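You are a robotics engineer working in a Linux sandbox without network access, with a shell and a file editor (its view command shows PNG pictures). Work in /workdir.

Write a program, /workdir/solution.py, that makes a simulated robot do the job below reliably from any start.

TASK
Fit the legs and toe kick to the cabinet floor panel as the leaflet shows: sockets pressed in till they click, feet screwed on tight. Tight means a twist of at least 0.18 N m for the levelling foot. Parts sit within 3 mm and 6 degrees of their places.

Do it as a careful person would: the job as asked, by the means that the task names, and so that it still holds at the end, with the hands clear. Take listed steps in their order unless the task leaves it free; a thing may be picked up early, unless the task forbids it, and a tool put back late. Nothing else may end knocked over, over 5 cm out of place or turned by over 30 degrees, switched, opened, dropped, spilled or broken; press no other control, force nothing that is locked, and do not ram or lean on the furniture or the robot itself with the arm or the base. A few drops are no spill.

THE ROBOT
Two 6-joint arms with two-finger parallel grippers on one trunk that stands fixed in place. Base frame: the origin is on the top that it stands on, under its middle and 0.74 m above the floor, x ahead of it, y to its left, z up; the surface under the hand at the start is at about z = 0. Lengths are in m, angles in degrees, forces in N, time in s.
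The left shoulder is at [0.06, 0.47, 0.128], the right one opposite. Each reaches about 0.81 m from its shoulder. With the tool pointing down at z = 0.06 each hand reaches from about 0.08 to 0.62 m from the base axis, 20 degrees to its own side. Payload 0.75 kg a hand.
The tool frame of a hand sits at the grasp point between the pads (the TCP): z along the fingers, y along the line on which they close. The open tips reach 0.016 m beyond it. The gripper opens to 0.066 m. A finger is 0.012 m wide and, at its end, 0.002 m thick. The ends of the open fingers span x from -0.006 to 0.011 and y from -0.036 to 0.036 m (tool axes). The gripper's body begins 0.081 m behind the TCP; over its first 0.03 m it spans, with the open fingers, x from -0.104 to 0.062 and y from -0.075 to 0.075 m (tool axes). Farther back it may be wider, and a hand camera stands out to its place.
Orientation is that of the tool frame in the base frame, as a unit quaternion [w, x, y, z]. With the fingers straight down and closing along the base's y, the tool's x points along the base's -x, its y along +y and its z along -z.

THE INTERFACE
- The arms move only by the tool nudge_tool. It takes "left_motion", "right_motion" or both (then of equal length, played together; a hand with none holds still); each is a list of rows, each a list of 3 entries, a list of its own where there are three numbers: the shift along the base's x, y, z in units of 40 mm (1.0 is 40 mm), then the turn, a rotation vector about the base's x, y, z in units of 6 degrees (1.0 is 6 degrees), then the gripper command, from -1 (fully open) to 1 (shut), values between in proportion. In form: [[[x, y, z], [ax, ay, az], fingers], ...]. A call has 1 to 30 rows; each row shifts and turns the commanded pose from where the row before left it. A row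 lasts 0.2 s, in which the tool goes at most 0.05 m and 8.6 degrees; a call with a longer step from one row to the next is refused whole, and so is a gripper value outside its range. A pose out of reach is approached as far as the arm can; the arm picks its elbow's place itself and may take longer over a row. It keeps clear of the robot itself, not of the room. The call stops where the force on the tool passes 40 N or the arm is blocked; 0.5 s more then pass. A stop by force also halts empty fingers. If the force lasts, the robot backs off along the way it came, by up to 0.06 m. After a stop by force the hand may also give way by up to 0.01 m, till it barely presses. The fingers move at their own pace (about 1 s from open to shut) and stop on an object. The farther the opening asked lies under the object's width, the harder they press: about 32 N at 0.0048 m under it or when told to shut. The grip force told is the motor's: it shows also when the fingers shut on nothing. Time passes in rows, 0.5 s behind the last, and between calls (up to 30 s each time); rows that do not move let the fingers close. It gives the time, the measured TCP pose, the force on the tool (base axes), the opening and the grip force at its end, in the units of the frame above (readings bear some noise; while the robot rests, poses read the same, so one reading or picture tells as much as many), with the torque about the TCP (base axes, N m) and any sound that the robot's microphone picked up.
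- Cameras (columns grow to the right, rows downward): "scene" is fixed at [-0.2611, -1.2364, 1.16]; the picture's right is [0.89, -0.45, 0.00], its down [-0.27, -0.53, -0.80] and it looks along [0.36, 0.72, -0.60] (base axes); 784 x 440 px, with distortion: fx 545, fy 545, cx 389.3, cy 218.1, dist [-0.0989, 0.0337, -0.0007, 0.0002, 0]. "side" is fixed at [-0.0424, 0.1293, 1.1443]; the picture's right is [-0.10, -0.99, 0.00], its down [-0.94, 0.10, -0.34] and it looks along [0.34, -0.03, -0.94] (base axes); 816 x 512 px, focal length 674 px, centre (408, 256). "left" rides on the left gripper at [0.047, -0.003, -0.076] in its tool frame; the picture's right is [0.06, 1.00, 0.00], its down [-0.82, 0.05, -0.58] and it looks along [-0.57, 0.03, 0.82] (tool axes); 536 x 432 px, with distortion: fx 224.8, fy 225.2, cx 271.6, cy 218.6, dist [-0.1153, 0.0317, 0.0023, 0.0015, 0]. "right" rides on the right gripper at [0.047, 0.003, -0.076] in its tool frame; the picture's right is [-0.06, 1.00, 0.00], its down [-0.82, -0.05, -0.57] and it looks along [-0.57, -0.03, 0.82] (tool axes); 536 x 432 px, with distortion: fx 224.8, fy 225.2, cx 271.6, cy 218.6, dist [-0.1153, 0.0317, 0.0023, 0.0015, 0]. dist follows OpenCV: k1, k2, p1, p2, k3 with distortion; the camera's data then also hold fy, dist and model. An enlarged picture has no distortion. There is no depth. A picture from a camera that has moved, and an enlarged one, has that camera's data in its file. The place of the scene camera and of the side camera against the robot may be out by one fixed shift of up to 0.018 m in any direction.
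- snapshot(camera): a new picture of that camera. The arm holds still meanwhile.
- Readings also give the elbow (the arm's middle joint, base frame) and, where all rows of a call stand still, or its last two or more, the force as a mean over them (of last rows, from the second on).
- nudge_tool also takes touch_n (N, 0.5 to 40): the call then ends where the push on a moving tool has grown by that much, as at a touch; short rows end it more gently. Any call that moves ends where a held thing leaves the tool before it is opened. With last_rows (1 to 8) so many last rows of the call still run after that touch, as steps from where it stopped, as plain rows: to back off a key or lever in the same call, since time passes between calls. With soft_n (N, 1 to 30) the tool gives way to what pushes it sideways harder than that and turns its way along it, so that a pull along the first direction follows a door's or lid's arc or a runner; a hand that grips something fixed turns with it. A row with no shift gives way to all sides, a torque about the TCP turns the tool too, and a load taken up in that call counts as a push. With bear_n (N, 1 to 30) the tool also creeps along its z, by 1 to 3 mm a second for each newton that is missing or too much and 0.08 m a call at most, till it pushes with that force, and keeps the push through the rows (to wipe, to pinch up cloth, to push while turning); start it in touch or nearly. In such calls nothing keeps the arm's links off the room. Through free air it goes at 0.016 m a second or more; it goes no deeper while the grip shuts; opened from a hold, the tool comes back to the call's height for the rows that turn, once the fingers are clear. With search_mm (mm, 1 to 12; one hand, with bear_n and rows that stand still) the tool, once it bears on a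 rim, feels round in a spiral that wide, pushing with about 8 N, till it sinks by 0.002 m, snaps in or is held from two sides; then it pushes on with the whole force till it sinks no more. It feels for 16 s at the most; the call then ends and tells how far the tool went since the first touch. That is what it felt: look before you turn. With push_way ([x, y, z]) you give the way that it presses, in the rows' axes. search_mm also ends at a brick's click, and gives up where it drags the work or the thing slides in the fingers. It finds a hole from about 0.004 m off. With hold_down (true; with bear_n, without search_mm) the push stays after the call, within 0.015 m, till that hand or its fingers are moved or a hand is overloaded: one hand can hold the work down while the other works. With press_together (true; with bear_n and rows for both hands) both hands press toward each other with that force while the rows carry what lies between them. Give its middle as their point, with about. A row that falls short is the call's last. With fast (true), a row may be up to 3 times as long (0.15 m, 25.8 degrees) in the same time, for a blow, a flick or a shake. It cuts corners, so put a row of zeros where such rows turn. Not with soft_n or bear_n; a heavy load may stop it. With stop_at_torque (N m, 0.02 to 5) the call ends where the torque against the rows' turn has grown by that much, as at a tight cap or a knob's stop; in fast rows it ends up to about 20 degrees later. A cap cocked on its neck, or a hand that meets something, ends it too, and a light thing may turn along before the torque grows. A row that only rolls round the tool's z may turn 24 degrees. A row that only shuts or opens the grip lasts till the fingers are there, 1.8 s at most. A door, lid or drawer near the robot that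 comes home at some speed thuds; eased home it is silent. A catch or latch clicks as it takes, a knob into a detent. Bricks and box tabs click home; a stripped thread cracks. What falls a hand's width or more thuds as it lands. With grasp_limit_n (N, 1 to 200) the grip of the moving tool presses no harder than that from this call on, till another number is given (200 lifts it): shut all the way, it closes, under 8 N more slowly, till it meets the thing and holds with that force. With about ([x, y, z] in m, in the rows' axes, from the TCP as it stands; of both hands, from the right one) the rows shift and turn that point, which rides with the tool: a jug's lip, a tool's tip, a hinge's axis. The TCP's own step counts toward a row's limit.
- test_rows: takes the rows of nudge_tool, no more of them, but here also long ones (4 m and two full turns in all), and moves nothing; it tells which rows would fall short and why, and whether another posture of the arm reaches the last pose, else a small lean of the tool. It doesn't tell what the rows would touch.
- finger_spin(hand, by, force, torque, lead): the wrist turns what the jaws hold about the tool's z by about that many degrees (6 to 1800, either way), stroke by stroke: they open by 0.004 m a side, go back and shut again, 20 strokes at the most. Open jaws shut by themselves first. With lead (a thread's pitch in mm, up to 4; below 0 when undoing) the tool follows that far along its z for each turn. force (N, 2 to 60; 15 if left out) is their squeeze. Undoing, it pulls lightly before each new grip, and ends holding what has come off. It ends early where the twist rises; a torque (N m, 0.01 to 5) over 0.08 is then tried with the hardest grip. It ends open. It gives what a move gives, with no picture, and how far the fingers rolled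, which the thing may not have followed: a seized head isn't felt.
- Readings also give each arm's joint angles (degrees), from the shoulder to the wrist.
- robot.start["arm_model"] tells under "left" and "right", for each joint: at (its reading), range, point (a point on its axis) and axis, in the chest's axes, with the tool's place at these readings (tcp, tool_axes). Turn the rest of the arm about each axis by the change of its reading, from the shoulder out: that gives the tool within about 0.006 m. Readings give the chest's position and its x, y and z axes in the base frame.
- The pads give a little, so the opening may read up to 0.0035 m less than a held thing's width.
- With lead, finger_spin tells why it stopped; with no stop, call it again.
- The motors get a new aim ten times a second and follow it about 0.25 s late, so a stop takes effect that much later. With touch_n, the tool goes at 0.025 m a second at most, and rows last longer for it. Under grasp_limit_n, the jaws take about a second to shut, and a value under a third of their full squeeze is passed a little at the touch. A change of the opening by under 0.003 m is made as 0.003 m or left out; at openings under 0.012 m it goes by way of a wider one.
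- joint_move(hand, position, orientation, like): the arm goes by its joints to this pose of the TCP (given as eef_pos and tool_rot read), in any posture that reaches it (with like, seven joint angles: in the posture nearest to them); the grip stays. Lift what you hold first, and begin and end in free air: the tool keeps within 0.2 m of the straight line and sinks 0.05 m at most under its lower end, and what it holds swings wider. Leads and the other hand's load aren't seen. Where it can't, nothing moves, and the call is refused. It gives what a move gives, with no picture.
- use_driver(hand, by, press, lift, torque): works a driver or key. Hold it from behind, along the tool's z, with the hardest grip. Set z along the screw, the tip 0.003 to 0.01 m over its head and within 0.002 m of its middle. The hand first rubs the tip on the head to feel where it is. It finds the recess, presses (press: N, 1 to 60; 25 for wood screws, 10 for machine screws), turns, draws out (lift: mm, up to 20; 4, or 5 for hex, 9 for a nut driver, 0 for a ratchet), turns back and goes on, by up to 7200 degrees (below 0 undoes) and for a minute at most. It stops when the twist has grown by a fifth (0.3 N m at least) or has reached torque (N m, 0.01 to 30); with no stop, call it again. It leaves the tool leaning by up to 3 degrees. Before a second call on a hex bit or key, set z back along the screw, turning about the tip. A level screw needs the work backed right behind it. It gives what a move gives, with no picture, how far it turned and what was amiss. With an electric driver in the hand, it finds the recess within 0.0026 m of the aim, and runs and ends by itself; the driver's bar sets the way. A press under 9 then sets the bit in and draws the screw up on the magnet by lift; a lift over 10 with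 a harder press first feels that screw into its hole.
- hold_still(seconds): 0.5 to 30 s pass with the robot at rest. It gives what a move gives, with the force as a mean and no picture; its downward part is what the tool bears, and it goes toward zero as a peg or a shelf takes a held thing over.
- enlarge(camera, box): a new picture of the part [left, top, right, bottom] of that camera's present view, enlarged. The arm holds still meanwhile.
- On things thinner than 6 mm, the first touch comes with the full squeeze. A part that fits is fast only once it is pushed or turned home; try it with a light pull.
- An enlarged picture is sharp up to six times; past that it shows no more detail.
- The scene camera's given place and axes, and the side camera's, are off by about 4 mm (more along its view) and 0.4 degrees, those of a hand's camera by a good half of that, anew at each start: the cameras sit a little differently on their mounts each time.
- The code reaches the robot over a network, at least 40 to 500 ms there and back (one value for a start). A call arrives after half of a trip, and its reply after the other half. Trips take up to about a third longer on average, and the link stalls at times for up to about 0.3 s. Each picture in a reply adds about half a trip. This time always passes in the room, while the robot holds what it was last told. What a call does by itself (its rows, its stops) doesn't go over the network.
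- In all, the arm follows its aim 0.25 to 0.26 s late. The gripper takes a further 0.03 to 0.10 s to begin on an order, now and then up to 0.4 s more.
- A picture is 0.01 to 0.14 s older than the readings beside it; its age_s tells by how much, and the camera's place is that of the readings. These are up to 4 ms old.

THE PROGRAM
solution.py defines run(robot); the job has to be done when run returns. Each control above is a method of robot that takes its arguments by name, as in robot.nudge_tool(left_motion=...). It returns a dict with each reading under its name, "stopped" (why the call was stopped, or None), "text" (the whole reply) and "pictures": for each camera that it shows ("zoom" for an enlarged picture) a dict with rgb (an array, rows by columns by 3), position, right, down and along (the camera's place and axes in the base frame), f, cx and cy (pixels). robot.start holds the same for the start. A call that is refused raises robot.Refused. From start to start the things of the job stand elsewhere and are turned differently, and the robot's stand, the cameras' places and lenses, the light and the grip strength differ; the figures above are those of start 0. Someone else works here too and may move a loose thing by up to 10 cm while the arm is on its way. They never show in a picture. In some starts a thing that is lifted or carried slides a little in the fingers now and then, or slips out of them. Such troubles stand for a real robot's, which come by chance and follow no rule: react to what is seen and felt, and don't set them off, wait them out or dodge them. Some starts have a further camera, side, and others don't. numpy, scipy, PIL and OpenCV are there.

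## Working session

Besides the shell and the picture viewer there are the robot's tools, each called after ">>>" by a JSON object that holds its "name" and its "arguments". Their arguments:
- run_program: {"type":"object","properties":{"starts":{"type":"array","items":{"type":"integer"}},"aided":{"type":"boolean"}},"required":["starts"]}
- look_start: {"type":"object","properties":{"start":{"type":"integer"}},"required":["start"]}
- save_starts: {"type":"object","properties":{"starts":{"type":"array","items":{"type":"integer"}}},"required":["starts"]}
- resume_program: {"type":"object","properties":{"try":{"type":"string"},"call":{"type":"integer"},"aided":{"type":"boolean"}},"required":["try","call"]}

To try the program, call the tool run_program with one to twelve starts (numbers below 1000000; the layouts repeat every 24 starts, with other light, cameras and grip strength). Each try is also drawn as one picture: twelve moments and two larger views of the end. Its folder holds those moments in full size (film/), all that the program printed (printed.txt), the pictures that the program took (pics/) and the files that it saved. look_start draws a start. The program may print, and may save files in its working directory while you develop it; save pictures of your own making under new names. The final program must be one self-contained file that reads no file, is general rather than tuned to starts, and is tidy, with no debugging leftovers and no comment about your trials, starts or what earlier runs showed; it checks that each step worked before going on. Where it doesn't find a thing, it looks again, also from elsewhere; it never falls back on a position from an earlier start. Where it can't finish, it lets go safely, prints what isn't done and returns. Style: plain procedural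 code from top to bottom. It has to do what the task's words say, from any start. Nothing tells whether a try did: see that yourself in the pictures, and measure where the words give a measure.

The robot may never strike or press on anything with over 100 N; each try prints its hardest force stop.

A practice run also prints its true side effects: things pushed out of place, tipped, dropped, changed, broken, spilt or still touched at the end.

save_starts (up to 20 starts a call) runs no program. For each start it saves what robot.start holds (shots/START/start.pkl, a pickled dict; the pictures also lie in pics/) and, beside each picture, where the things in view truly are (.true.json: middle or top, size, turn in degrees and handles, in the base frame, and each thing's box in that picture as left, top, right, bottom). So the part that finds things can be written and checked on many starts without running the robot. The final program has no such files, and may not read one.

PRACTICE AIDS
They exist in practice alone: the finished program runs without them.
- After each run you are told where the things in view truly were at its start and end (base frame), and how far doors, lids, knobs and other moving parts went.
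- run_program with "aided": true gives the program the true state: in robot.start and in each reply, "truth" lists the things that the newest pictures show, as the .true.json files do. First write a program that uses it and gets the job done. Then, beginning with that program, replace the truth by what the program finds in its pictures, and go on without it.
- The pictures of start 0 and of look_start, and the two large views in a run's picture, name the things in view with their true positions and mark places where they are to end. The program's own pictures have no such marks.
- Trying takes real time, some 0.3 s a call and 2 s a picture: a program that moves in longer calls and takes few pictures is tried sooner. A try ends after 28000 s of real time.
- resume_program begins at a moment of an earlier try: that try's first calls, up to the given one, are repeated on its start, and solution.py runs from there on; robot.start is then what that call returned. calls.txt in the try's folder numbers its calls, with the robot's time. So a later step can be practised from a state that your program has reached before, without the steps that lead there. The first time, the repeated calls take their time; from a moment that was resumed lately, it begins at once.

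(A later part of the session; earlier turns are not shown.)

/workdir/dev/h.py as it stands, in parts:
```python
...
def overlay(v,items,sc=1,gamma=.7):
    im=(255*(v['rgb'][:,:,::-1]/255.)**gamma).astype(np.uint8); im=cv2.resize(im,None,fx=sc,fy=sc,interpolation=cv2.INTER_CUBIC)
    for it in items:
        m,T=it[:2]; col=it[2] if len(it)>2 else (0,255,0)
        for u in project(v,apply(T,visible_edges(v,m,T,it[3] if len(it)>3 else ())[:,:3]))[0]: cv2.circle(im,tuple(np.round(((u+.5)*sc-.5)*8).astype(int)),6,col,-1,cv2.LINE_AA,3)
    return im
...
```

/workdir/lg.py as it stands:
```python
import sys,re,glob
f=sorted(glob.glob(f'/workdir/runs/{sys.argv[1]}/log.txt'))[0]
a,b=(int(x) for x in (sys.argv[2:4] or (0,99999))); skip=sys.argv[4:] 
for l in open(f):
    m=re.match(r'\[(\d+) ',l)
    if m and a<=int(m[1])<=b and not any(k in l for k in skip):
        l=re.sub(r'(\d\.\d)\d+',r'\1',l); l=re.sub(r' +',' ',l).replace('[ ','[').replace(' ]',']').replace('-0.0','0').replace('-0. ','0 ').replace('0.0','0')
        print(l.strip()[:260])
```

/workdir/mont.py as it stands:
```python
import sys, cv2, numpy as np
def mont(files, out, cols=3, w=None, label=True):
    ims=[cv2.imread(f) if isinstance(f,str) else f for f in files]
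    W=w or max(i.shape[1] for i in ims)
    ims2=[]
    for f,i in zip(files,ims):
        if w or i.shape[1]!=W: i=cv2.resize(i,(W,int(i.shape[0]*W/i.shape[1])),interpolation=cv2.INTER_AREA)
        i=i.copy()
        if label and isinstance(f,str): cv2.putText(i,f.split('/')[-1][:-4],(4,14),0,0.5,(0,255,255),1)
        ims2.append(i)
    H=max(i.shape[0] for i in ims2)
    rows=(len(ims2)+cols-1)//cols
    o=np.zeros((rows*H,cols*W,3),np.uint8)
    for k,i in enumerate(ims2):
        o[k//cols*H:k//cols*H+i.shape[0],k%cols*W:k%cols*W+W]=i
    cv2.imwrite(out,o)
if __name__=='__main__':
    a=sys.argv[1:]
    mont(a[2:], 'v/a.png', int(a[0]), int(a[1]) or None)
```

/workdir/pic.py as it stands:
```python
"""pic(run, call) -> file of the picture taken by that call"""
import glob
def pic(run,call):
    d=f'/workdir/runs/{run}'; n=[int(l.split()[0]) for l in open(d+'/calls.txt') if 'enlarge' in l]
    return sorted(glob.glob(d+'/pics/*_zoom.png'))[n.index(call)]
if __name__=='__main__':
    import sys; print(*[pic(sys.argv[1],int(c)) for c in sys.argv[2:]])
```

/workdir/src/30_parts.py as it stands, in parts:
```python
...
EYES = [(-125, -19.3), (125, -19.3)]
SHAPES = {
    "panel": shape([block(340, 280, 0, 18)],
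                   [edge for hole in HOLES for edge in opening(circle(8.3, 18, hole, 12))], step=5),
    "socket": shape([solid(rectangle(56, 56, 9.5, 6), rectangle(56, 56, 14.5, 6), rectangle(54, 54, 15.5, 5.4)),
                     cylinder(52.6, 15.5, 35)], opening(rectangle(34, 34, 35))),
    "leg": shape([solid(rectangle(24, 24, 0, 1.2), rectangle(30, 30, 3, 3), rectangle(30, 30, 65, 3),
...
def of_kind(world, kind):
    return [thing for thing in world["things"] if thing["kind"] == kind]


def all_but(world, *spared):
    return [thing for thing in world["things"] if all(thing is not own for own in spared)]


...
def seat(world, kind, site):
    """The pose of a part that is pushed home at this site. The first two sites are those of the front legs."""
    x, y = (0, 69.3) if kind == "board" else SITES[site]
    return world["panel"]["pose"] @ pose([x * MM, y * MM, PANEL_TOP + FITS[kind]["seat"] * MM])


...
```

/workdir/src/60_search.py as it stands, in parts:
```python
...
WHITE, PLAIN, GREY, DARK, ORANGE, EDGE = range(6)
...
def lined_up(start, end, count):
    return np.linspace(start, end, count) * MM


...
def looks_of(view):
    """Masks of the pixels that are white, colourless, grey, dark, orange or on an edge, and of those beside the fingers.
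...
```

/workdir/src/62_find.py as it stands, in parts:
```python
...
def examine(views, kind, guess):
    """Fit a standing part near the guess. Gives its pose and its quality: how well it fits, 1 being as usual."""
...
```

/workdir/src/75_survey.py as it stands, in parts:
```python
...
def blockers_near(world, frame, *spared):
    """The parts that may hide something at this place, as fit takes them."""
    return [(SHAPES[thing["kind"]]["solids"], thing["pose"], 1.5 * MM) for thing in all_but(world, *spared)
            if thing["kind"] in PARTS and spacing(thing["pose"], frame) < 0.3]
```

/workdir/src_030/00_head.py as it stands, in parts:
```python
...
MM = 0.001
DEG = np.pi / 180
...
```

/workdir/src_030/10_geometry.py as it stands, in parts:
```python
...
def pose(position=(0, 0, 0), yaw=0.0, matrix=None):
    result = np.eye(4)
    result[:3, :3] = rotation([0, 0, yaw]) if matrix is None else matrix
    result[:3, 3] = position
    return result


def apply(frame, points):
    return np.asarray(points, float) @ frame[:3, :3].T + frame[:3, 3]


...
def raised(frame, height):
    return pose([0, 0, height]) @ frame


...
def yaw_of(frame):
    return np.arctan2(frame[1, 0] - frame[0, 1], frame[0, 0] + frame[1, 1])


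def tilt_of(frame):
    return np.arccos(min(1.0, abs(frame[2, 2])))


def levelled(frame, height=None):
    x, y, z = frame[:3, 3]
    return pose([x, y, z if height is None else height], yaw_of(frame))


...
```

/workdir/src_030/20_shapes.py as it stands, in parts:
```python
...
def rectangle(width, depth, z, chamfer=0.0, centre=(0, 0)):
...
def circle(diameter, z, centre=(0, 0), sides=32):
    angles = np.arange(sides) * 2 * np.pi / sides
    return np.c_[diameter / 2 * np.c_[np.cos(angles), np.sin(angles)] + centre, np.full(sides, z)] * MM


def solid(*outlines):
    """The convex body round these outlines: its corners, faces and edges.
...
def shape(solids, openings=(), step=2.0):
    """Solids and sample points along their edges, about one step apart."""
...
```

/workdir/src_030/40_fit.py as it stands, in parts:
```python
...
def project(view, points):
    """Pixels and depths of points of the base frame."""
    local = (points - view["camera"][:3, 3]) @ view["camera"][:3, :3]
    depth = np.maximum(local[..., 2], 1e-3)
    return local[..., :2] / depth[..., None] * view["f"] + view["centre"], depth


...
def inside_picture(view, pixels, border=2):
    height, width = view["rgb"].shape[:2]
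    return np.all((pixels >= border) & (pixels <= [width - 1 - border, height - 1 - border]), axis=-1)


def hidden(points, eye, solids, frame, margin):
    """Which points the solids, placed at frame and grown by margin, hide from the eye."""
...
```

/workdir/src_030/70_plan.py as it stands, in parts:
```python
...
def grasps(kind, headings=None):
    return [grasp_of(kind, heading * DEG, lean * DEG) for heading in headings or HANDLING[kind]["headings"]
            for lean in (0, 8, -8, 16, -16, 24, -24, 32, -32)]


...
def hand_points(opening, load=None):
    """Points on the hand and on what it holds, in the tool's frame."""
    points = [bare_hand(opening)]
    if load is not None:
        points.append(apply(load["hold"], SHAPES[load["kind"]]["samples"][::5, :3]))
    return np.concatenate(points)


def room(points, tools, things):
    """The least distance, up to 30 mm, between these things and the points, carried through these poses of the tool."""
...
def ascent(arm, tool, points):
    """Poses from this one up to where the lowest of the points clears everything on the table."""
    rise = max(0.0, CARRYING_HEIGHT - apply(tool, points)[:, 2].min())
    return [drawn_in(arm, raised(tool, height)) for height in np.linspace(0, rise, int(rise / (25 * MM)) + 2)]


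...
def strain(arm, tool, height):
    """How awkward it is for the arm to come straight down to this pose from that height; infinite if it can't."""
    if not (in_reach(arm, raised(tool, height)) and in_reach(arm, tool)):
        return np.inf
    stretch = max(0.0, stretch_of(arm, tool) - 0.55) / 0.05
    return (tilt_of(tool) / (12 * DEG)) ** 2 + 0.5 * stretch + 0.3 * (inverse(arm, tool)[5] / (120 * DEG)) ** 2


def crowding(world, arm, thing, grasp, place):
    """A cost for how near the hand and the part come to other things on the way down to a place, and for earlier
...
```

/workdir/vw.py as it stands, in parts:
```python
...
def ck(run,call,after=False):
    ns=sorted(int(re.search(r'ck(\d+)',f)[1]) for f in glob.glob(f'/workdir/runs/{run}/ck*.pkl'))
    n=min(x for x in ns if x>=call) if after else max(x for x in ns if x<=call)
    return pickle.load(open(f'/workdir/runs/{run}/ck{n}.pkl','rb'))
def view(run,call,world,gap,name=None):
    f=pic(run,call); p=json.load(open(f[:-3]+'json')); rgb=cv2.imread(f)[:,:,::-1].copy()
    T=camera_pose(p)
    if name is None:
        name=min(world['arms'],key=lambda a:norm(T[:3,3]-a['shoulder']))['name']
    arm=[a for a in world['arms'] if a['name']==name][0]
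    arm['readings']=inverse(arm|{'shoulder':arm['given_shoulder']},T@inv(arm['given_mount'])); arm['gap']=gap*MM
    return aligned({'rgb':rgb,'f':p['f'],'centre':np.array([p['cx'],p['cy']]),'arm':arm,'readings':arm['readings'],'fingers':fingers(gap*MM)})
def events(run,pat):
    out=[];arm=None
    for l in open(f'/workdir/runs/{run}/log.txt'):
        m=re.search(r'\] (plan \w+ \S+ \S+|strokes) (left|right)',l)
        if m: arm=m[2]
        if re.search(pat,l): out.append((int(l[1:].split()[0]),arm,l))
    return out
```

View /workdir/v/a.png

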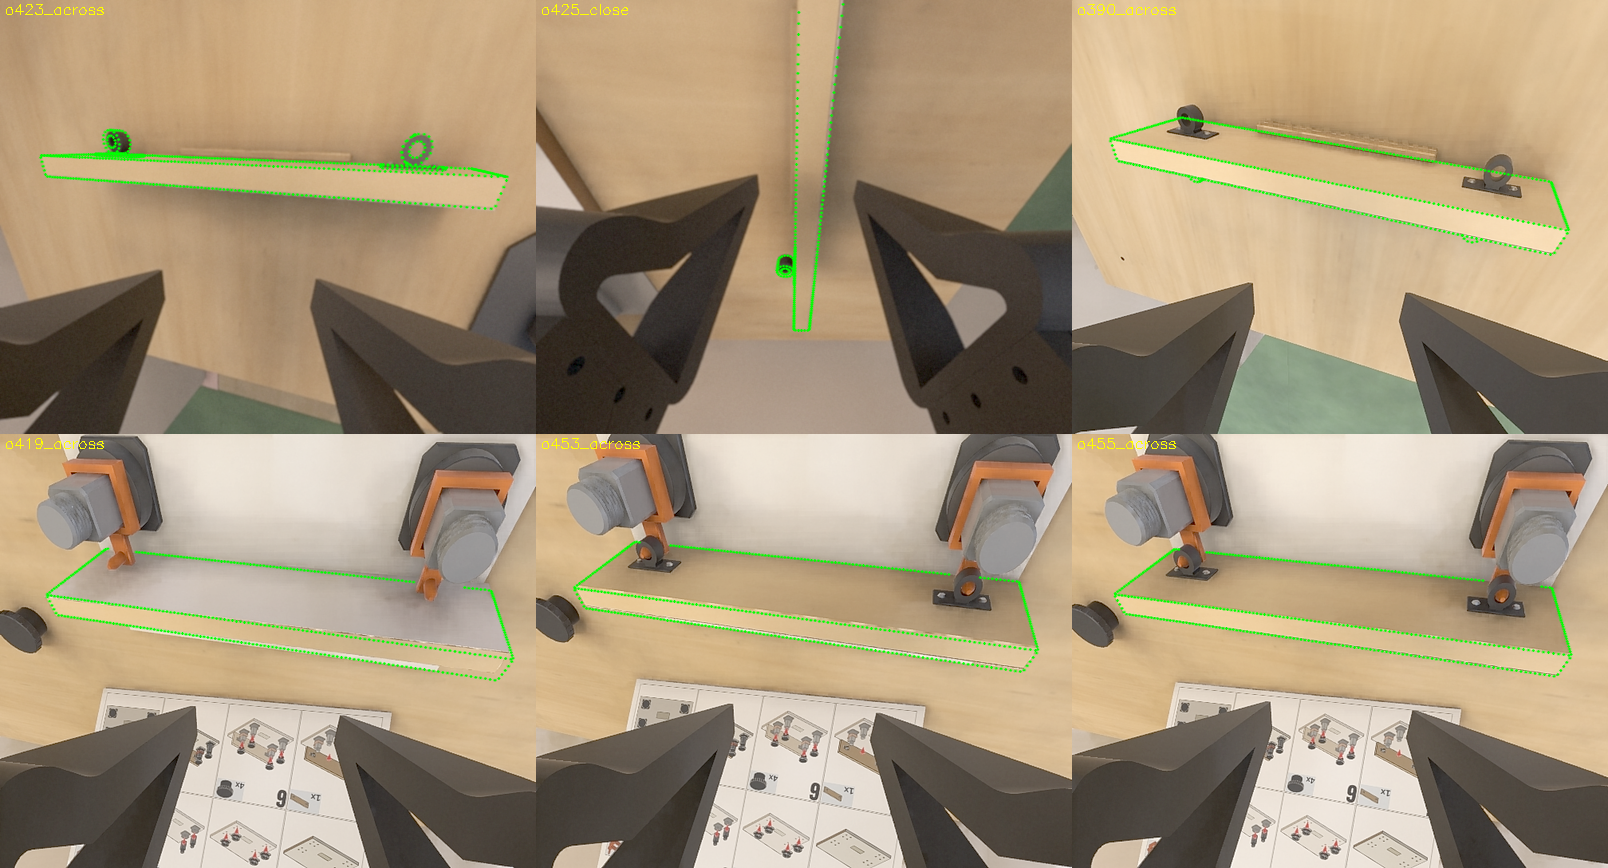

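```bash
cd /workdir && grep -n enlarge runs/031_start54/calls.txt | awk -F: '{print $2}' | awk '$1>255 && $1<320 {print $1}' | tr '\n' ' '; python mont.py 3 536 $(python pic.py 031_start54 264 266 268 308 310 312)
```

```text
263 265 268 270 272 274 276 278 280 282 284 286 289 291 293 295 297 299 301 303 305 308 310 312 314 316 318 Traceback (most recent call last):
  File "/workdir/pic.py", line 7, in <module>
    import sys; print(*[pic(sys.argv[1],int(c)) for c in sys.argv[2:]])
                        ~~~^^^^^^^^^^^^^^^^^^^^
  File "/workdir/pic.py", line 5, in pic
    return sorted(glob.glob(d+'/pics/*_zoom.png'))[n.index(call)]
                                                   ~~~~~~~^^^^^^
ValueError: 264 is not in list
Traceback (most recent call last):
  File "/workdir/mont.py", line 19, in <module>
    mont(a[2:], 'v/a.png', int(a[0]), int(a[1]) or None)
    ~~~~^^^^^^^^^^^^^^^^^^^^^^^^^^^^^^^^^^^^^^^^^^^^^^^^
  File "/workdir/mont.py", line 11, in mont
    H=max(i.shape[0] for i in ims2)
ValueError: max() iterable argument is empty
```

View /workdir/v/a.png

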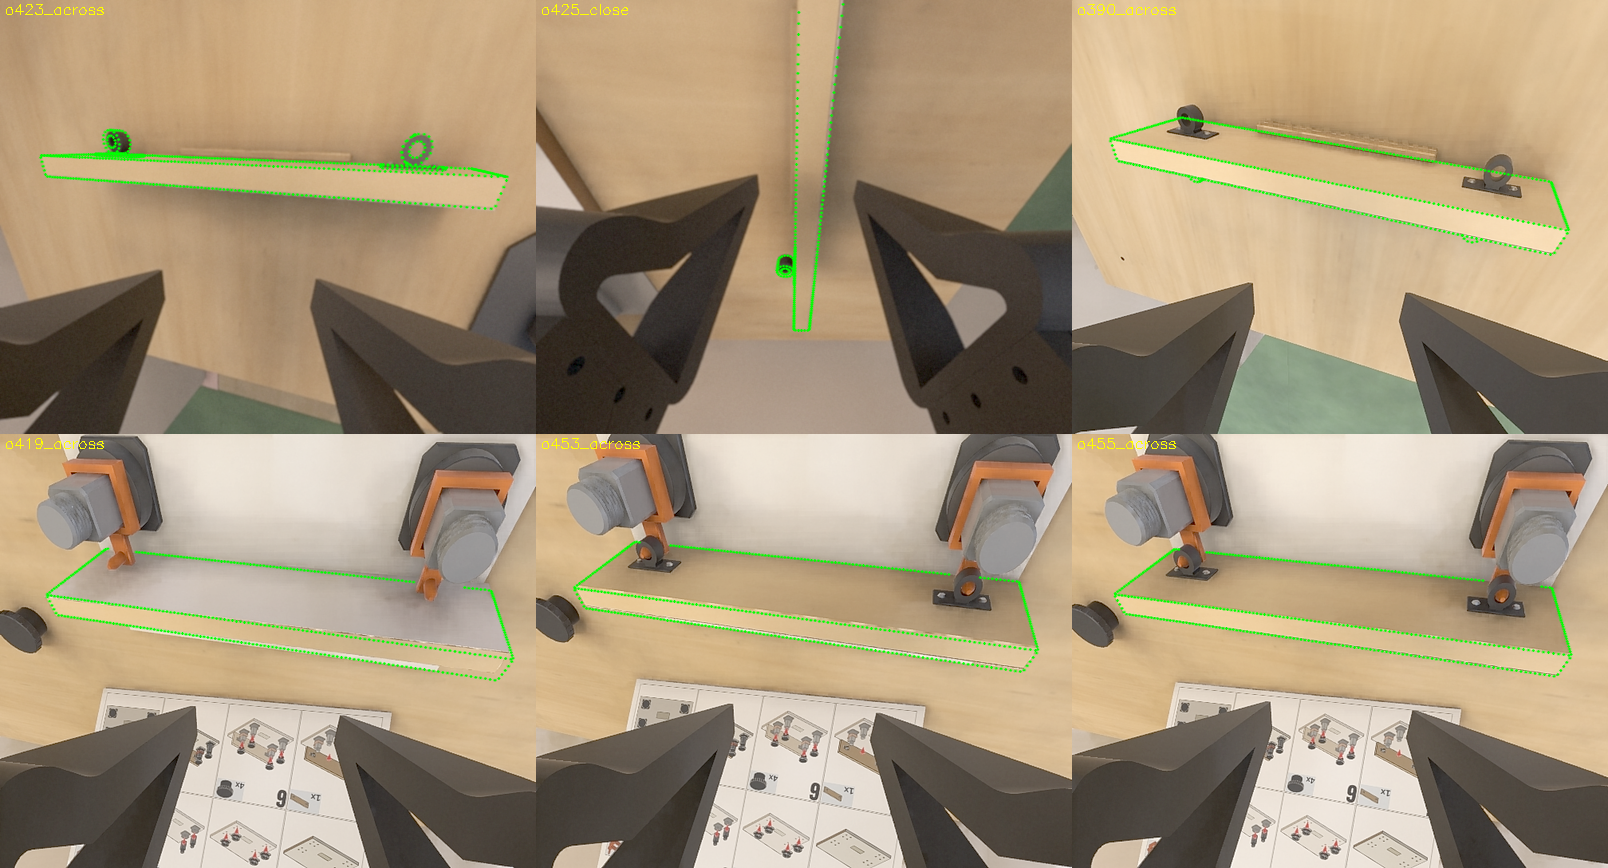

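```bash
cd /workdir && python mont.py 3 536 $(python pic.py 031_start54 252 263 265 268 308 310); sed -n '259,263p' runs/031_start54/calls.txt | cut -c1-200; grep -n -B1 -A3 'failed to fit' runs/031_start54/log.txt | cut -c1-250
```

```text
259 458.2 s nudge_tool
260 462.9 s nudge_tool
261 464.5 s nudge_tool
262 468.4 s nudge_tool
263 468.5 s enlarge
195-[259 458]   gap 28.8 [-0.19  0.15  0.36  0.2   0.15 -0.23]
196:[260 463]   failed to fit
197-[261 464]   call nudge_tool {} | heard: thud
198-[261 464] lost leg [0.33 0.15 0.16]
199-[261 464] checkpoint dropped
```

View /workdir/v/a.png

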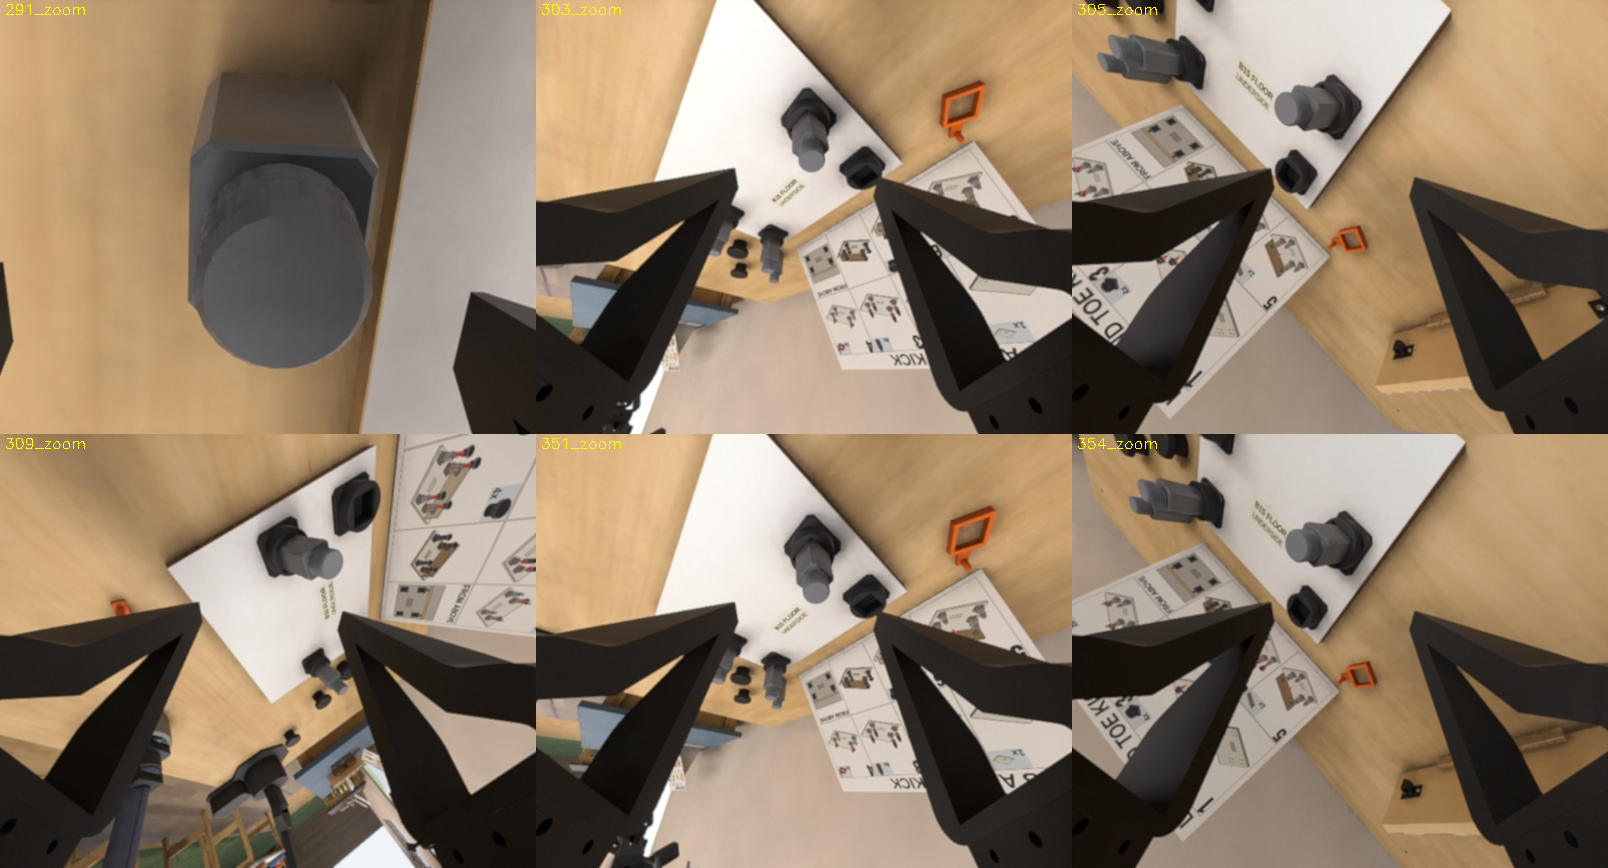

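```bash
cd /workdir && cp solution.py sol_031.py && cat > solution.py <<'E'
def run(robot):
    print(robot.start["text"])
    r=robot.enlarge(camera="left",box=[0,0,536,432])
    r=robot.hold_still(seconds=0.5); print(r["text"])
    r=robot.enlarge(camera="left",box=[0,0,536,432])
    r=robot.hold_still(seconds=2); print(r["text"])
    r=robot.enlarge(camera="left",box=[0,0,536,432])
E
for s in 56 61; do echo == $s; grep -E 'lost|failed|dropped|sweep|look again|no plan|seated board|across|plan board|inserted board|call ' runs/031_start$s/log.txt | awk -F'[[ ]' '$2>400' | cut -c1-150 | head -24; done
```

```text
== 56
[404 635] plan board 3.0 3.0 left 0 [0.42 0.56 0.  ] [0.41 0.07 0.02]
[407 646]   across 1.38 [ 0.81 -0.73  0.1  -0.12  0.12 -0.06] [1.07 1.09 1.28 1.38 1.38 1.14 1.18] 
[413 657]   call nudge_tool {} | stops so far: 2, the hardest at 41 N stopped in row 5 (left hand): the held thing left the tool; the commanded pose i
[413 657]   failed to fit
[414 659] lost board [0.42 0.56 0.1 ]
[414 659] checkpoint dropped
[414 659] look again at [0.42 0.56 0.  ]
[421 675] plan board 3.1 3.1 left 0 [ 0.42  0.56 -0.  ] [0.41 0.07 0.02]
[424 686]   across 1.38 [ 2.72  0.24  0.62 -0.11  0.13 -0.03] [1.08 1.1  1.31 1.38 1.37 1.14 1.16] 
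[452 734]   inserted board True True 1.8 misses 0 force 17
[456 741]   across 0.84 [ -3.06  -0.58   1.08   0.    -0.06 179.76] [0.82 0.8  0.81 0.84 0.79 0.78 0.8 ] 
[456 741] plan board 12.9 9.9 left 0 [0.41 0.07 0.02] [0.26 0.02 0.02]
[458 745]   across 0.85 [14.88  0.33  0.76 -0.07  0.01 -0.01] [0.82 0.79 0.78 0.47 0.84 0.85 0.58] 
[474 776]   across 1.44 [-15.15   1.34  -1.25   0.17  -0.39 179.97] [1.44 1.44 1.44 1.13 1.1  1.05 1.05] 
[474 776] plan board 2.9 2.9 left 0 [0.27 0.03 0.02] [0.41 0.07 0.02]
[476 779]   across 1.46 [ 0.05 -0.26 -0.15 -0.26 -0.1  -0.02] [1.12 1.14 1.46 1.46 1.46 1.16 1.15] 
[502 818]   inserted board True True -0.3 misses 0 force 8
[506 825]   across 1.39 [  -6.3     1.88    0.35    0.01    0.56 -179.72] [1.15 1.39 1.39 1.39 1.09 1.1  1.08] 
[506 825] plan board 11.4 8.4 left 0 [0.41 0.08 0.02] [0.26 0.02 0.02]
[508 829]   across 1.41 [ 0.03 -0.1   0.15 -0.35 -0.01  0.04] [1.13 1.1  1.41 1.4  1.41 1.1  1.15] 
[523 859]   across 1.47 [ -4.79   3.24  -0.92   0.24  -0.42 179.7 ] [1.14 1.16 1.47 1.47 1.16 1.14 1.09] 
[523 859] plan board 3.0 3.0 left 0 [0.26 0.02 0.02] [0.41 0.07 0.02]
[525 862]   across 1.46 [ 0.28  0.06  0.01 -0.29 -0.07 -0.09] [1.11 1.14 1.46 1.46 1.46 1.15 1.13] 
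[555 905]   inserted board True False -5.3 misses 0 force 9
== 61
[457 917] plan board 6.2 9.5 left 16 [0.38 0.48 0.01] [0.43 0.01 0.02]
[460 928]   across 1.05 [ -0.48  -0.63   1.21   0.02   0.1  179.94] [0.98 0.96 0.98 1.05 0.94 0.87 0.88] 
[460 928] plan board 6.5 9.8 left 16 [0.38 0.48 0.01] [0.43 0.01 0.02]
[462 932]   across 1.12 [-0.6  -0.09  0.48  0.05 -0.04  0.03] [0.96 0.95 1.07 1.12 1.1  1.03 1.04] 
[486 974]   inserted board True True -1.1 misses 0 force 5
[491 986]   across 1.32 [  -4.81    0.29    0.24   -0.05   -0.13 -179.79] [1.19 1.1  1.32 1.32 1.07 1.03 1.02] 
[491 986] plan board inf 15.9 left 16 [0.43 0.01 0.02] [0.28 0.05 0.02]
[493 990]   across 1.3 [ 0.33 -0.19 -0.1   0.07  0.01  0.01] [0.99 1.02 1.3  1.3  1.3  1.1  1.16] 
[512 1034]   across 1.35 [-0.77 -0.46  0.54 -0.1   0.01  0.05] [1.11 1.08 1.35 1.35 1.22 1.08 1.07] 
[512 1034] plan board 6.2 14.7 left 16 [0.28 0.05 0.02] [0.43 0.01 0.02]
[514 1038]   across 1.36 [-0.25 -0.07  0.02 -0.12  0.01  0.04] [1.09 1.07 1.36 1.36 1.34 1.07 1.04] 
[538 1078]   inserted board True True -0.5 misses 0 force -5
[542 1086]   across 1.22 [   5.45   -0.31   -3.86    0.      0.84 -179.75] [1.21 1.19 1.13 0.98 1.22 0.79 0.85] 
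[542 1086] plan board inf 15.1 left 16 [ 0.43 -0.    0.01] [0.28 0.05 0.02]
[544 1090]   across 1.21 [-1.99 -1.24 -1.72 -0.37  0.06 -0.09] [1.05 1.06 1.19 1.21 1.17 1.09 1.19] 
[563 1134]   across 1.26 [ 0.95 -3.45  2.43 -0.02 -0.04  0.21] [1.03 0.49 0.97 1.26 1.26 1.01 1.  ] 
[563 1134] plan board 6.2 14.7 left 16 [0.28 0.05 0.02] [0.43 0.01 0.02]
[565 1138]   across 1.26 [ 0.39 -0.03  0.31 -0.01  0.01 -0.06] [1.03 1.02 1.16 1.26 1.26 0.99 1.  ] 
[592 1183]   inserted board True True -0.3 misses 0 force 8
[596 1191]   across 1.29 [  -0.43   -3.05   -0.42   -0.09   -0.03 -179.66] [1.12 1.06 1.29 1.29 1.15 0.97 0.97] 
[596 1191] plan board inf 16.4 left 16 [0.43 0.   0.02] [0.28 0.05 0.02]
[598 1195]   across 1.27 [ 0.19 -0.08 -0.24  0.03  0.01 -0.07] [0.98 0.99 1.27 1.26 1.12 1.07 1.14] 
[615 1236]   across 1.36 [-2.73 -0.61  0.08 -0.07 -0.01 -0.09] [1.13 1.11 1.36 1.36 1.1  1.08 1.04] 
[615 1236] plan board 6.2 14.7 left 16 [0.28 0.05 0.02] [0.43 0.01 0.02]
```

>>> {"name": "resume_program", "arguments": {"try": "031_start54", "call": 260}}

```text
start 54: the program ran to its end; ended at 467 s after 5 calls; force stops 0; side effects: pl leg3 is still touched; picture: runs/032_start54/film.png
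truly, at the start (base frame, m): cabinet floor panel middle [0.345, 0.022, 0.009], turned 92.0 degrees; square leg middle [0.09, -0.274, 0.044], turned 159.0 degrees; square leg middle [0.524, -0.193, 0.044], turned -27.0 degrees; square leg middle [0.163, -0.189, 0.044], turned -13.0 degrees; square leg middle [0.526, -0.25, 0.044], turned 175.0 degrees; toe kick clip middle [0.126, 0.15, 0.015], turned -17.0 degrees; toe kick clip middle [0.472, 0.28, 0.015], turned -115.0 degrees; toe kick board middle [0.38, 0.47, 0.056], turned 0.0 degrees; leg socket middle [0.368, 0.344, 0.018], turned 156.0 degrees; levelling foot middle [0.331, -0.283, 0.018], turned -161.0 degrees; leg socket middle [0.237, 0.378, 0.018], turned 173.0 degrees; levelling foot middle [0.199, -0.388, 0.018], turned -8.0 degrees; leg socket middle [0.341, 0.246, 0.018], turned -16.0 degrees; levelling foot middle [0.423, -0.222, 0.018], turned -21.0 degrees; leg socket middle [0.183, 0.276, 0.018], turned 127.0 degrees; levelling foot middle [0.491, -0.345, 0.018], turned -3.0 degrees
truly, at the end (base frame, m): cabinet floor panel middle [0.345, 0.022, 0.009], turned 92.0 degrees; square leg middle [0.447, -0.1, 0.068], turned 92.0 degrees; square leg middle [0.524, -0.193, 0.044], turned -27.0 degrees; square leg middle [0.336, -0.104, 0.068], turned 2.0 degrees; square leg middle [0.329, 0.148, 0.189], turned -179.0 degrees; toe kick clip middle [0.126, 0.15, 0.015], turned -17.0 degrees; toe kick clip middle [0.472, 0.28, 0.015], turned -115.0 degrees; toe kick board middle [0.38, 0.47, 0.056], turned 0.0 degrees; leg socket middle [0.337, -0.103, 0.027], turned 92.0 degrees; levelling foot middle [0.331, -0.283, 0.018], turned -161.0 degrees; leg socket middle [0.33, 0.147, 0.027],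 turned -178.0 degrees; levelling foot middle [0.199, -0.388, 0.018], turned -8.0 degrees; leg socket middle [0.44, 0.15, 0.027], turned 2.0 degrees; levelling foot middle [0.423, -0.222, 0.018], turned -21.0 degrees; leg socket middle [0.447, -0.1, 0.027], turned 92.0 degrees; levelling foot middle [0.491, -0.345, 0.018], turned -3.0 degrees
time: 462.9
left_eef_pos: [0.3266, 0.145, 0.2301]
left_tool_rot: [0.001, 0.711, 0.703, -0.02]
left_ft_force: [7.9, -10.7, 3.3]
left_mean force: [7.63, -9.92, 3.39]
left_ft_torque: [0.09, 0.13, 0.14]
left_finger_gap: 0.024
left_finger_force: 32.0
left_joint angles: [49.6, 11.9, 0.0, 74.3, 2.2, 93.6, -41.0]
left_elbow: [0.138, 0.3789, 0.4089]
right_eef_pos: [0.3519, -0.4683, 0.2832]
right_tool_rot: [-0.007, -0.001, 1.0, 0.006]
right_ft_force: [3.2, -0.3, 1.1]
right_mean force: [3.28, -0.09, 1.31]
right_ft_torque: [-0.02, 0.0, 0.03]
right_finger_gap: 0.0538
right_finger_force: 0.1
right_joint angles: [-0.2, -11.4, 0.0, 92.1, 0.7, 100.2, -0.2]
right_elbow: [0.0589, -0.4701, 0.434]
left joints allow a turn about the tool's z of: [130.0, -210.0]
chest position: [-0.0, -0.0001, 0.128]
chest axes: [[1.0, 0.0, 0.0], [0.0, 1.0, 0.0], [0.0, 0.0, 1.0]]
time: 464.3
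left_eef_pos: [0.3266, 0.1451, 0.2301]
left_tool_rot: [0.001, 0.711, 0.703, -0.02]
left_ft_force: [6.7, -9.6, 3.5]
left_mean force: [7.24, -9.52, 3.12]
left_ft_torque: [0.1, 0.08, 0.11]
left_finger_gap: 0.024
left_finger_force: 31.3
left_joint angles: [49.5, 11.8, 0.0, 74.3, 2.2, 93.6, -41.0]
left_elbow: [0.138, 0.3789, 0.4089]
right_eef_pos: [0.3519, -0.4683, 0.2832]
right_tool_rot: [-0.007, -0.001, 1.0, 0.006]
right_ft_force: [3.5, 0.3, 0.7]
right_mean force: [2.85, 0.05, 1.11]
right_ft_torque: [-0.06, -0.01, 0.06]
right_finger_gap: 0.0538
right_finger_force: 0.0
right_joint angles: [-0.2, -11.5, 0.0, 92.1, 0.7, 100.2, -0.2]
right_elbow: [0.0589, -0.4701, 0.434]
chest position: [-0.0, -0.0001, 0.128]
chest axes: [[1.0, 0.0, 0.0], [0.0, 1.0, 0.0], [0.0, 0.0, 1.0]]
time: 467.1
left_eef_pos: [0.3265, 0.1454, 0.2302]
left_tool_rot: [0.001, 0.711, 0.703, -0.02]
left_ft_force: [6.4, -8.5, 2.5]
left_mean force: [6.71, -8.83, 2.83]
left_ft_torque: [0.05, 0.06, 0.12]
left_finger_gap: 0.024
left_finger_force: 32.2
left_joint angles: [49.5, 11.8, 0.0, 74.4, 2.2, 93.6, -41.0]
left_elbow: [0.138, 0.3789, 0.41]
right_eef_pos: [0.3518, -0.4684, 0.2832]
right_tool_rot: [-0.007, -0.001, 1.0, 0.006]
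right_ft_force: [2.5, 0.5, 1.6]
right_mean force: [3.14, 0.13, 1.07]
right_ft_torque: [-0.04, -0.05, 0.06]
right_finger_gap: 0.0538
right_finger_force: 0.0
right_joint angles: [-0.2, -11.5, 0.0, 92.1, 0.7, 100.2, -0.2]
right_elbow: [0.0589, -0.4701, 0.434]
chest position: [-0.0, -0.0001, 0.128]
chest axes: [[1.0, 0.0, 0.0], [0.0, 1.0, 0.0], [0.0, 0.0, 1.0]]
```

```bash
cd /workdir && cp sol_031.py solution.py && cat > d1.py <<'E'
from vw import *
import sys
np.set_printoptions(suppress=True,linewidth=200,precision=3)
for run,call in (('031_start64',430),('031_start55',346)):
    w=ck(run,call)
    print(run,[(t['kind'],t['pose'][:3,3].round(3).tolist(),round(yaw_of(t['pose'])/DEG)) for t in w['things'] if t['kind'] in('leaflet','panel','clip','board')])
    th=[t for t in of_kind(w,'clip') if not t['done']]
    for t in th:
      for arm in w['arms']:
        for g in grasps('clip'):
            s=strain(arm,t['pose']@g,45*MM)
            if s<np.inf:
                tool=t['pose']@g; hand=hand_points(60*MM)
                print(arm['name'],round(yaw_of(g)/DEG),round(tilt_of(g)/DEG),round(s,1),crowding(w,arm,t,g,t['pose']),[(o['kind'],round(room(hand,[tool,raised(tool,.015)]+ascent(arm,tool,hand),[o])/MM,1)) for o in all_but(w,t) if room(hand,[tool,raised(tool,.015)]+ascent(arm,tool,hand),[o])<.012])
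E
python d1.py; python mont.py 2 0 runs/031_start64/film/*00*.png 2>/dev/null; ls runs/031_start64/film | head -20
```

```text
031_start64 [('panel', [0.32, 0.147, -0.0], -91), ('leaflet', [0.546, 0.159, 0.0], -2), ('board', [0.393, 0.576, 0.009], -1), ('clip', [0.611, 0.427, -0.001], -49), ('clip', [0.336, 0.272, 0.044], -91)]
left 0 0 0.1 inf [('leaflet', np.float64(-19.1))]
left 90 8 0.8 inf [('leaflet', np.float64(-10.3))]
left 90 8 0.5 inf [('leaflet', np.float64(-24.5))]
left 90 16 1.8 inf [('leaflet', np.float64(-26.2))]
left 90 24 4.1 inf [('leaflet', np.float64(-27.8))]
left 90 32 7.2 inf [('leaflet', np.float64(-28.3))]
left 0 0 0.5 inf [('leaflet', np.float64(-19.1))]
left -90 8 0.8 inf [('leaflet', np.float64(-24.5))]
left -90 8 1.1 inf [('leaflet', np.float64(-10.3))]
left -90 16 2.1 inf [('leaflet', np.float64(-26.2))]
left -90 24 4.3 inf [('leaflet', np.float64(-27.8))]
left -90 32 7.3 inf [('leaflet', np.float64(-28.3))]
031_start55 [('panel', [0.338, 0.106, 0.0], -90), ('leaflet', [0.567, 0.054, 0.0], 2), ('board', [0.304, 0.656, 0.001], -164), ('clip', [0.349, 0.231, 0.044], -90), ('clip', [0.513, 0.163, -0.001], -9)]
left 0 0 0.3 inf [('panel', np.float64(-1.8))]
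left 90 8 0.7 inf [('panel', np.float64(-1.2))]
left 90 8 0.9 inf [('panel', np.float64(-2.9))]
left 90 16 2.0 inf [('panel', np.float64(-0.9)), ('leaflet', np.float64(9.7))]
left 90 16 2.4 inf [('panel', np.float64(-4.1))]
left 90 24 4.2 inf [('panel', np.float64(-0.8)), ('leaflet', np.float64(5.1))]
left 90 32 7.3 inf [('panel', np.float64(-0.7)), ('leaflet', np.float64(-0.7))]
left 0 0 0.1 inf [('panel', np.float64(-1.8))]
left -90 8 0.7 inf [('panel', np.float64(-2.9))]
left -90 8 0.5 inf [('panel', np.float64(-1.2))]
left -90 16 2.2 inf [('panel', np.float64(-4.1))]
left -90 16 1.9 inf [('panel', np.float64(-0.9)), ('leaflet', np.float64(9.7))]
left -90 24 4.1 inf [('panel', np.float64(-0.8)), ('leaflet', np.float64(5.1))]
left -90 32 7.3 inf [('panel', np.float64(-0.7)), ('leaflet', np.float64(-0.7))]
00_0s.png
01_27s.png
02_68s.png
03_101s.png
04_132s.png
05_174s.png
06_243s.png
07_303s.png
08_375s.png
09_464s.png
10_642s.png
11_720s.png
```

```bash
cd /workdir && python mont.py 3 536 $(python pic.py 031_start64 433 435 437) runs/031_start64/film/11_720s.png runs/031_start55/film/09*.png; python lg.py 031_start55 346 385 '  in ' settle | cut -c1-200
```

```text
[346 577] panel True 0.9 0.7 [0 0.3 -0.2 0 0 0] [0.4 0.2 0.5 0.1 0.1 0.1]
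[346 577] seated clip 0 True [-0.6 0.4 -0.2 0 0 0.3] None
[346 577] checkpoint loop
[346 577] no plan clip
[346 577] lost clip [0.5 0.1 -0.]
[346 577] look again at [0.5 0.1 -0.]
[353 595] found [('clip', np.float64(1.0), [0.5, 0.1, 0]), ('clip', np.float64(0.4), [0.5, 0.1, 0]), ('clip', np.float64(0.3), [0.3, 0, 0]), ('clip', np.float64(0.1), [0.5, 0.1, 0]), ('clip', np.float
[353 595] checkpoint loop
[353 595] plan clip inf 11.1 left 16 [0.5 0.1 -0.] [0.2 0 0]
[355 602] seen clip 0.9 [0 -0.6 -0.1 0. 0 0] 0.9
[358 607] gap 38.4 [0. -1.9 -1.4 0.4 0.5 -0.5]
[361 614] load clip 0.9 [1.0 -2.4 0.7 -0.1 0.9 -0.2] 0.4
[366 621] down [0 0.4 0.2 -0.2 -0.3 -0.6]
[369 624] left clip 0.9 [0.6 1.6 -1.3 -0.2 0 0] 0.9
[369 624] checkpoint loop
[369 624] plan clip 0.4 0.4 right 0 [0.2 0 0] [0.3 0 0]
[372 634] seen clip 1.0 [-0.5 1.4 -0.5 0 0 0] 1.0
[379 644] gap 38.4 [1.5 1.6 1.8 0.4 -0.6 0.1]
[382 652] panel True 1.0 0.6 [-0.5 -0.7 -0.2 0 0 0.1] [0.2 0.2 0.4 0.1 0.2 0.1]
[384 654] load clip 1.0 [1.1 -0.6 1.2 0 -0.4 0.5] 1.0
[385 654] panel False 1.0 0.7 [0.5 0.4 0 0 0 0.] [0.3 0.2 0.4 0.1 0.2 0.1]Traceback (most recent call last):
  File "/workdir/pic.py", line 7, in <module>
    import sys; print(*[pic(sys.argv[1],int(c)) for c in sys.argv[2:]])
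                        ~~~^^^^^^^^^^^^^^^^^^^^
  File "/workdir/pic.py", line 5, in pic
    return sorted(glob.glob(d+'/pics/*_zoom.png'))[n.index(call)]
                                                   ~~~~~~~^^^^^^
ValueError: 433 is not in list
```

View /workdir/v/a.png

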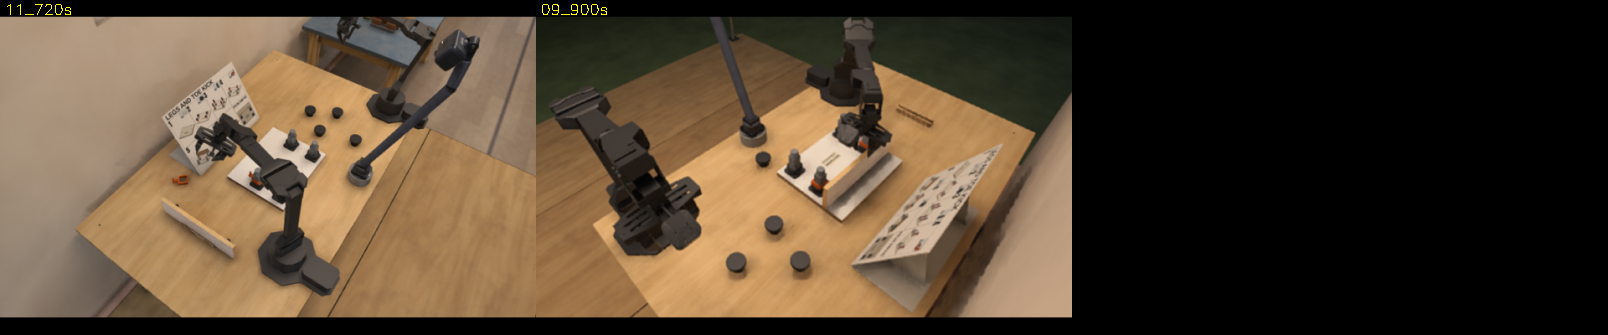

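```bash
cd /workdir && cat > d2.py <<'E'
from vw import *
from mont import mont
run='031_start64'
n=[int(l.split()[0]) for l in open(f'runs/{run}/calls.txt') if 'enlarge' in l]
w=ck(run,430); L=of_kind(w,'leaflet')[0]; ims=[]
M=shape([solid(rectangle(160, 430, 0, centre=(80, 0)), rectangle(10, 430, 270, centre=(150, 0)))], step=4)
for c in [x for x in n if 430<x<=437]:
    v=view(run,c,w,60,'left'); ims.append(overlay(v,[(M,L['pose'])]+[(SHAPES['clip'],t['pose']) for t in of_kind(w,'clip')]))
mont(ims,'v/a.png',3,536)
E
python d2.py
```

```text
(no output)
```

View /workdir/v/a.png

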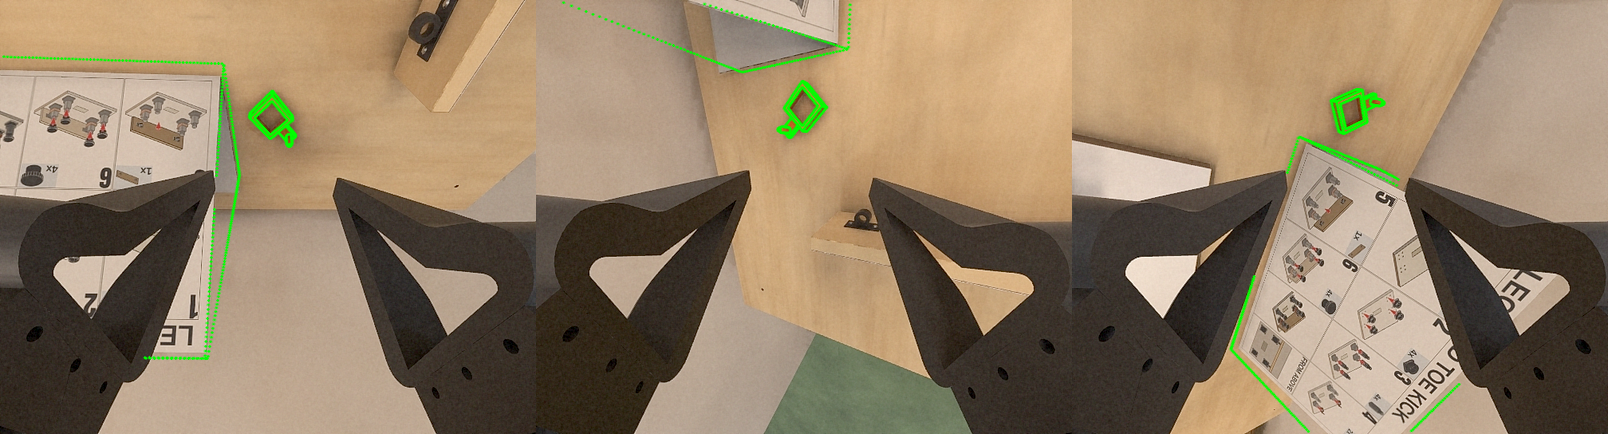

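```bash
cd /workdir && cat > d3.py <<'E'
from vw import *
import sys,glob
np.set_printoptions(suppress=True,linewidth=200,precision=2)
EP=np.concatenate([circle(13,46,e,8) for e in EYES])
def ev(view,frame):
    pts=apply(frame,EP); px=project(view,pts)[0]; eye=view['camera'][:3,3]
    sh=inside_picture(view,px)
    for b in [(SHAPES['board']['solids'][:1],frame,MM),*view['blockers']]: sh&=~hidden(pts,eye,*b)
    if 'looks' not in view: view['looks']=looks_of(view)
    u=np.round(px[sh]).astype(int)
    d=view['looks'][u[:,1],u[:,0],DARK]>0
    top=project(view,apply(frame,lined_up((-160,0,92),(160,0,92),20)))[0]; top=np.round(top[inside_picture(view,top)]).astype(int)
    g=view['rgb'][...,0].astype(float)
    r=g[u[:,1],u[:,0]]/np.median(g[top[:,1],top[:,0]])
    return int(sh.sum()),int(d.sum()),round(float(np.median(r)),2) if len(r) else None
for d in sorted(glob.glob('runs/031_*')):
    run=d[5:]
    for c,arm,l in events(run,'across')[:5]:
        w=ck(run,c); b=of_kind(w,'board')
        if not b: continue
        b=b[0]; v=view(run,c,w,46,arm)
        if 'inserted board' in ''.join(x[2] for x in events(run,'inserted board') if c-8<x[0]<c): g=seat(w,'board',0)
        else: g=levelled(b['pose'])
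        v['blockers']=v['blockers']+blockers_near(w,g,b)
        fs=[examine([v],'board',g@pose([s*MM,0,0])) for s in (-8,0,8)]; f,q=max(fs,key=lambda x:x[1])
        f=f if abs(yaw_of(inv(g)@f))<1 else f@pose(yaw=np.pi)
        print(run,c,round(yaw_of(f)/DEG),round(q,2),ev(v,f),ev(v,f@pose(yaw=np.pi)))
E
time python d3.py
```

```text
031_start51 423 1 0.91 (16, 16, 0.26) (10, 0, 0.59)
031_start51 435 1 0.92 (16, 16, 0.25) (10, 0, 0.58)
031_start51 447 1 0.97 (16, 16, 0.25) (10, 0, 0.58)
031_start51 459 1 1.0 (16, 16, 0.26) (10, 0, 0.58)
031_start53 376 0 1.13 (16, 16, 0.24) (6, 0, 0.71)
031_start53 399 -89 1.36 (7, 7, 0.18) (0, 0, None)
031_start53 401 -89 1.41 (8, 8, 0.17) (0, 0, None)
031_start53 418 91 0.94 (0, 0, None) (16, 0, 0.76)
031_start53 420 91 1.1 (0, 0, None) (16, 0, 0.74)
031_start55 413 -164 1.32 (0, 0, None) (16, 0, 0.8)
031_start55 444 -90 1.51 (10, 10, 0.17) (0, 0, None)
031_start55 446 -90 1.38 (9, 9, 0.17) (0, 0, None)
031_start55 450 90 1.39 (0, 0, None) (7, 7, 0.16)
031_start55 452 90 1.48 (0, 0, None) (7, 7, 0.18)
031_start56 407 169 1.38 (0, 0, None) (16, 0, 0.87)
031_start56 424 168 1.38 (0, 0, None) (16, 0, 0.86)
031_start56 456 -90 0.83 (10, 6, 0.22) (0, 0, None)
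031_start56 458 -90 0.84 (10, 5, 0.23) (0, 0, None)
031_start56 474 45 1.44 (0, 0, None) (16, 1, 0.64)
031_start61 460 179 1.05 (6, 0, 0.75) (16, 16, 0.2)
031_start61 462 179 1.12 (6, 0, 0.75) (16, 16, 0.19)
031_start61 491 -90 1.31 (8, 2, 0.57) (0, 0, None)
031_start61 493 -90 1.3 (9, 2, 0.57) (0, 0, None)
031_start61 512 -45 1.34 (0, 0, None) (16, 0, 0.62)
031_start62 368 0 1.01 (16, 16, 0.25) (6, 0, 0.71)
031_start62 390 0 1.42 (0, 0, None) (16, 0, 0.64)
031_start63 417 0 1.08 (16, 16, 0.25) (6, 0, 0.73)
031_start63 442 -91 1.39 (9, 9, 0.19) (0, 0, None)
031_start63 444 -91 1.46 (8, 8, 0.19) (0, 0, None)
031_start63 459 44 1.41 (0, 0, None) (16, 0, 0.67)
031_start63 461 44 1.39 (0, 0, None) (16, 0, 0.67)
031_start66 390 -180 1.17 (0, 0, None) (16, 15, 0.21)
031_start66 392 -180 1.13 (0, 0, None) (16, 15, 0.2)
031_start66 419 -91 0.78 (11, 1, 0.49) (0, 0, None)
031_start66 421 -91 0.73 (11, 1, 0.53) (0, 0, None)
031_start66 430 90 1.39 (0, 0, None) (9, 1, 0.49)
031_start70 413 -180 1.09 (6, 0, 0.71) (16, 16, 0.22)
031_start70 437 88 1.28 (0, 0, None) (16, 16, 0.19)
031_start71 404 -179 1.16 (6, 0, 0.89) (16, 16, 0.21)
031_start71 406 -179 1.16 (6, 0, 0.83) (16, 16, 0.2)
031_start71 437 -97 1.23 (8, 2, 0.54) (0, 0, None)
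031_start71 439 -97 1.22 (8, 1, 0.51) (0, 0, None)
031_start71 458 83 1.39 (0, 0, None) (16, 0, 0.78)
real	0m8.456s
user	0m8.123s
sys	0m0.225s
```

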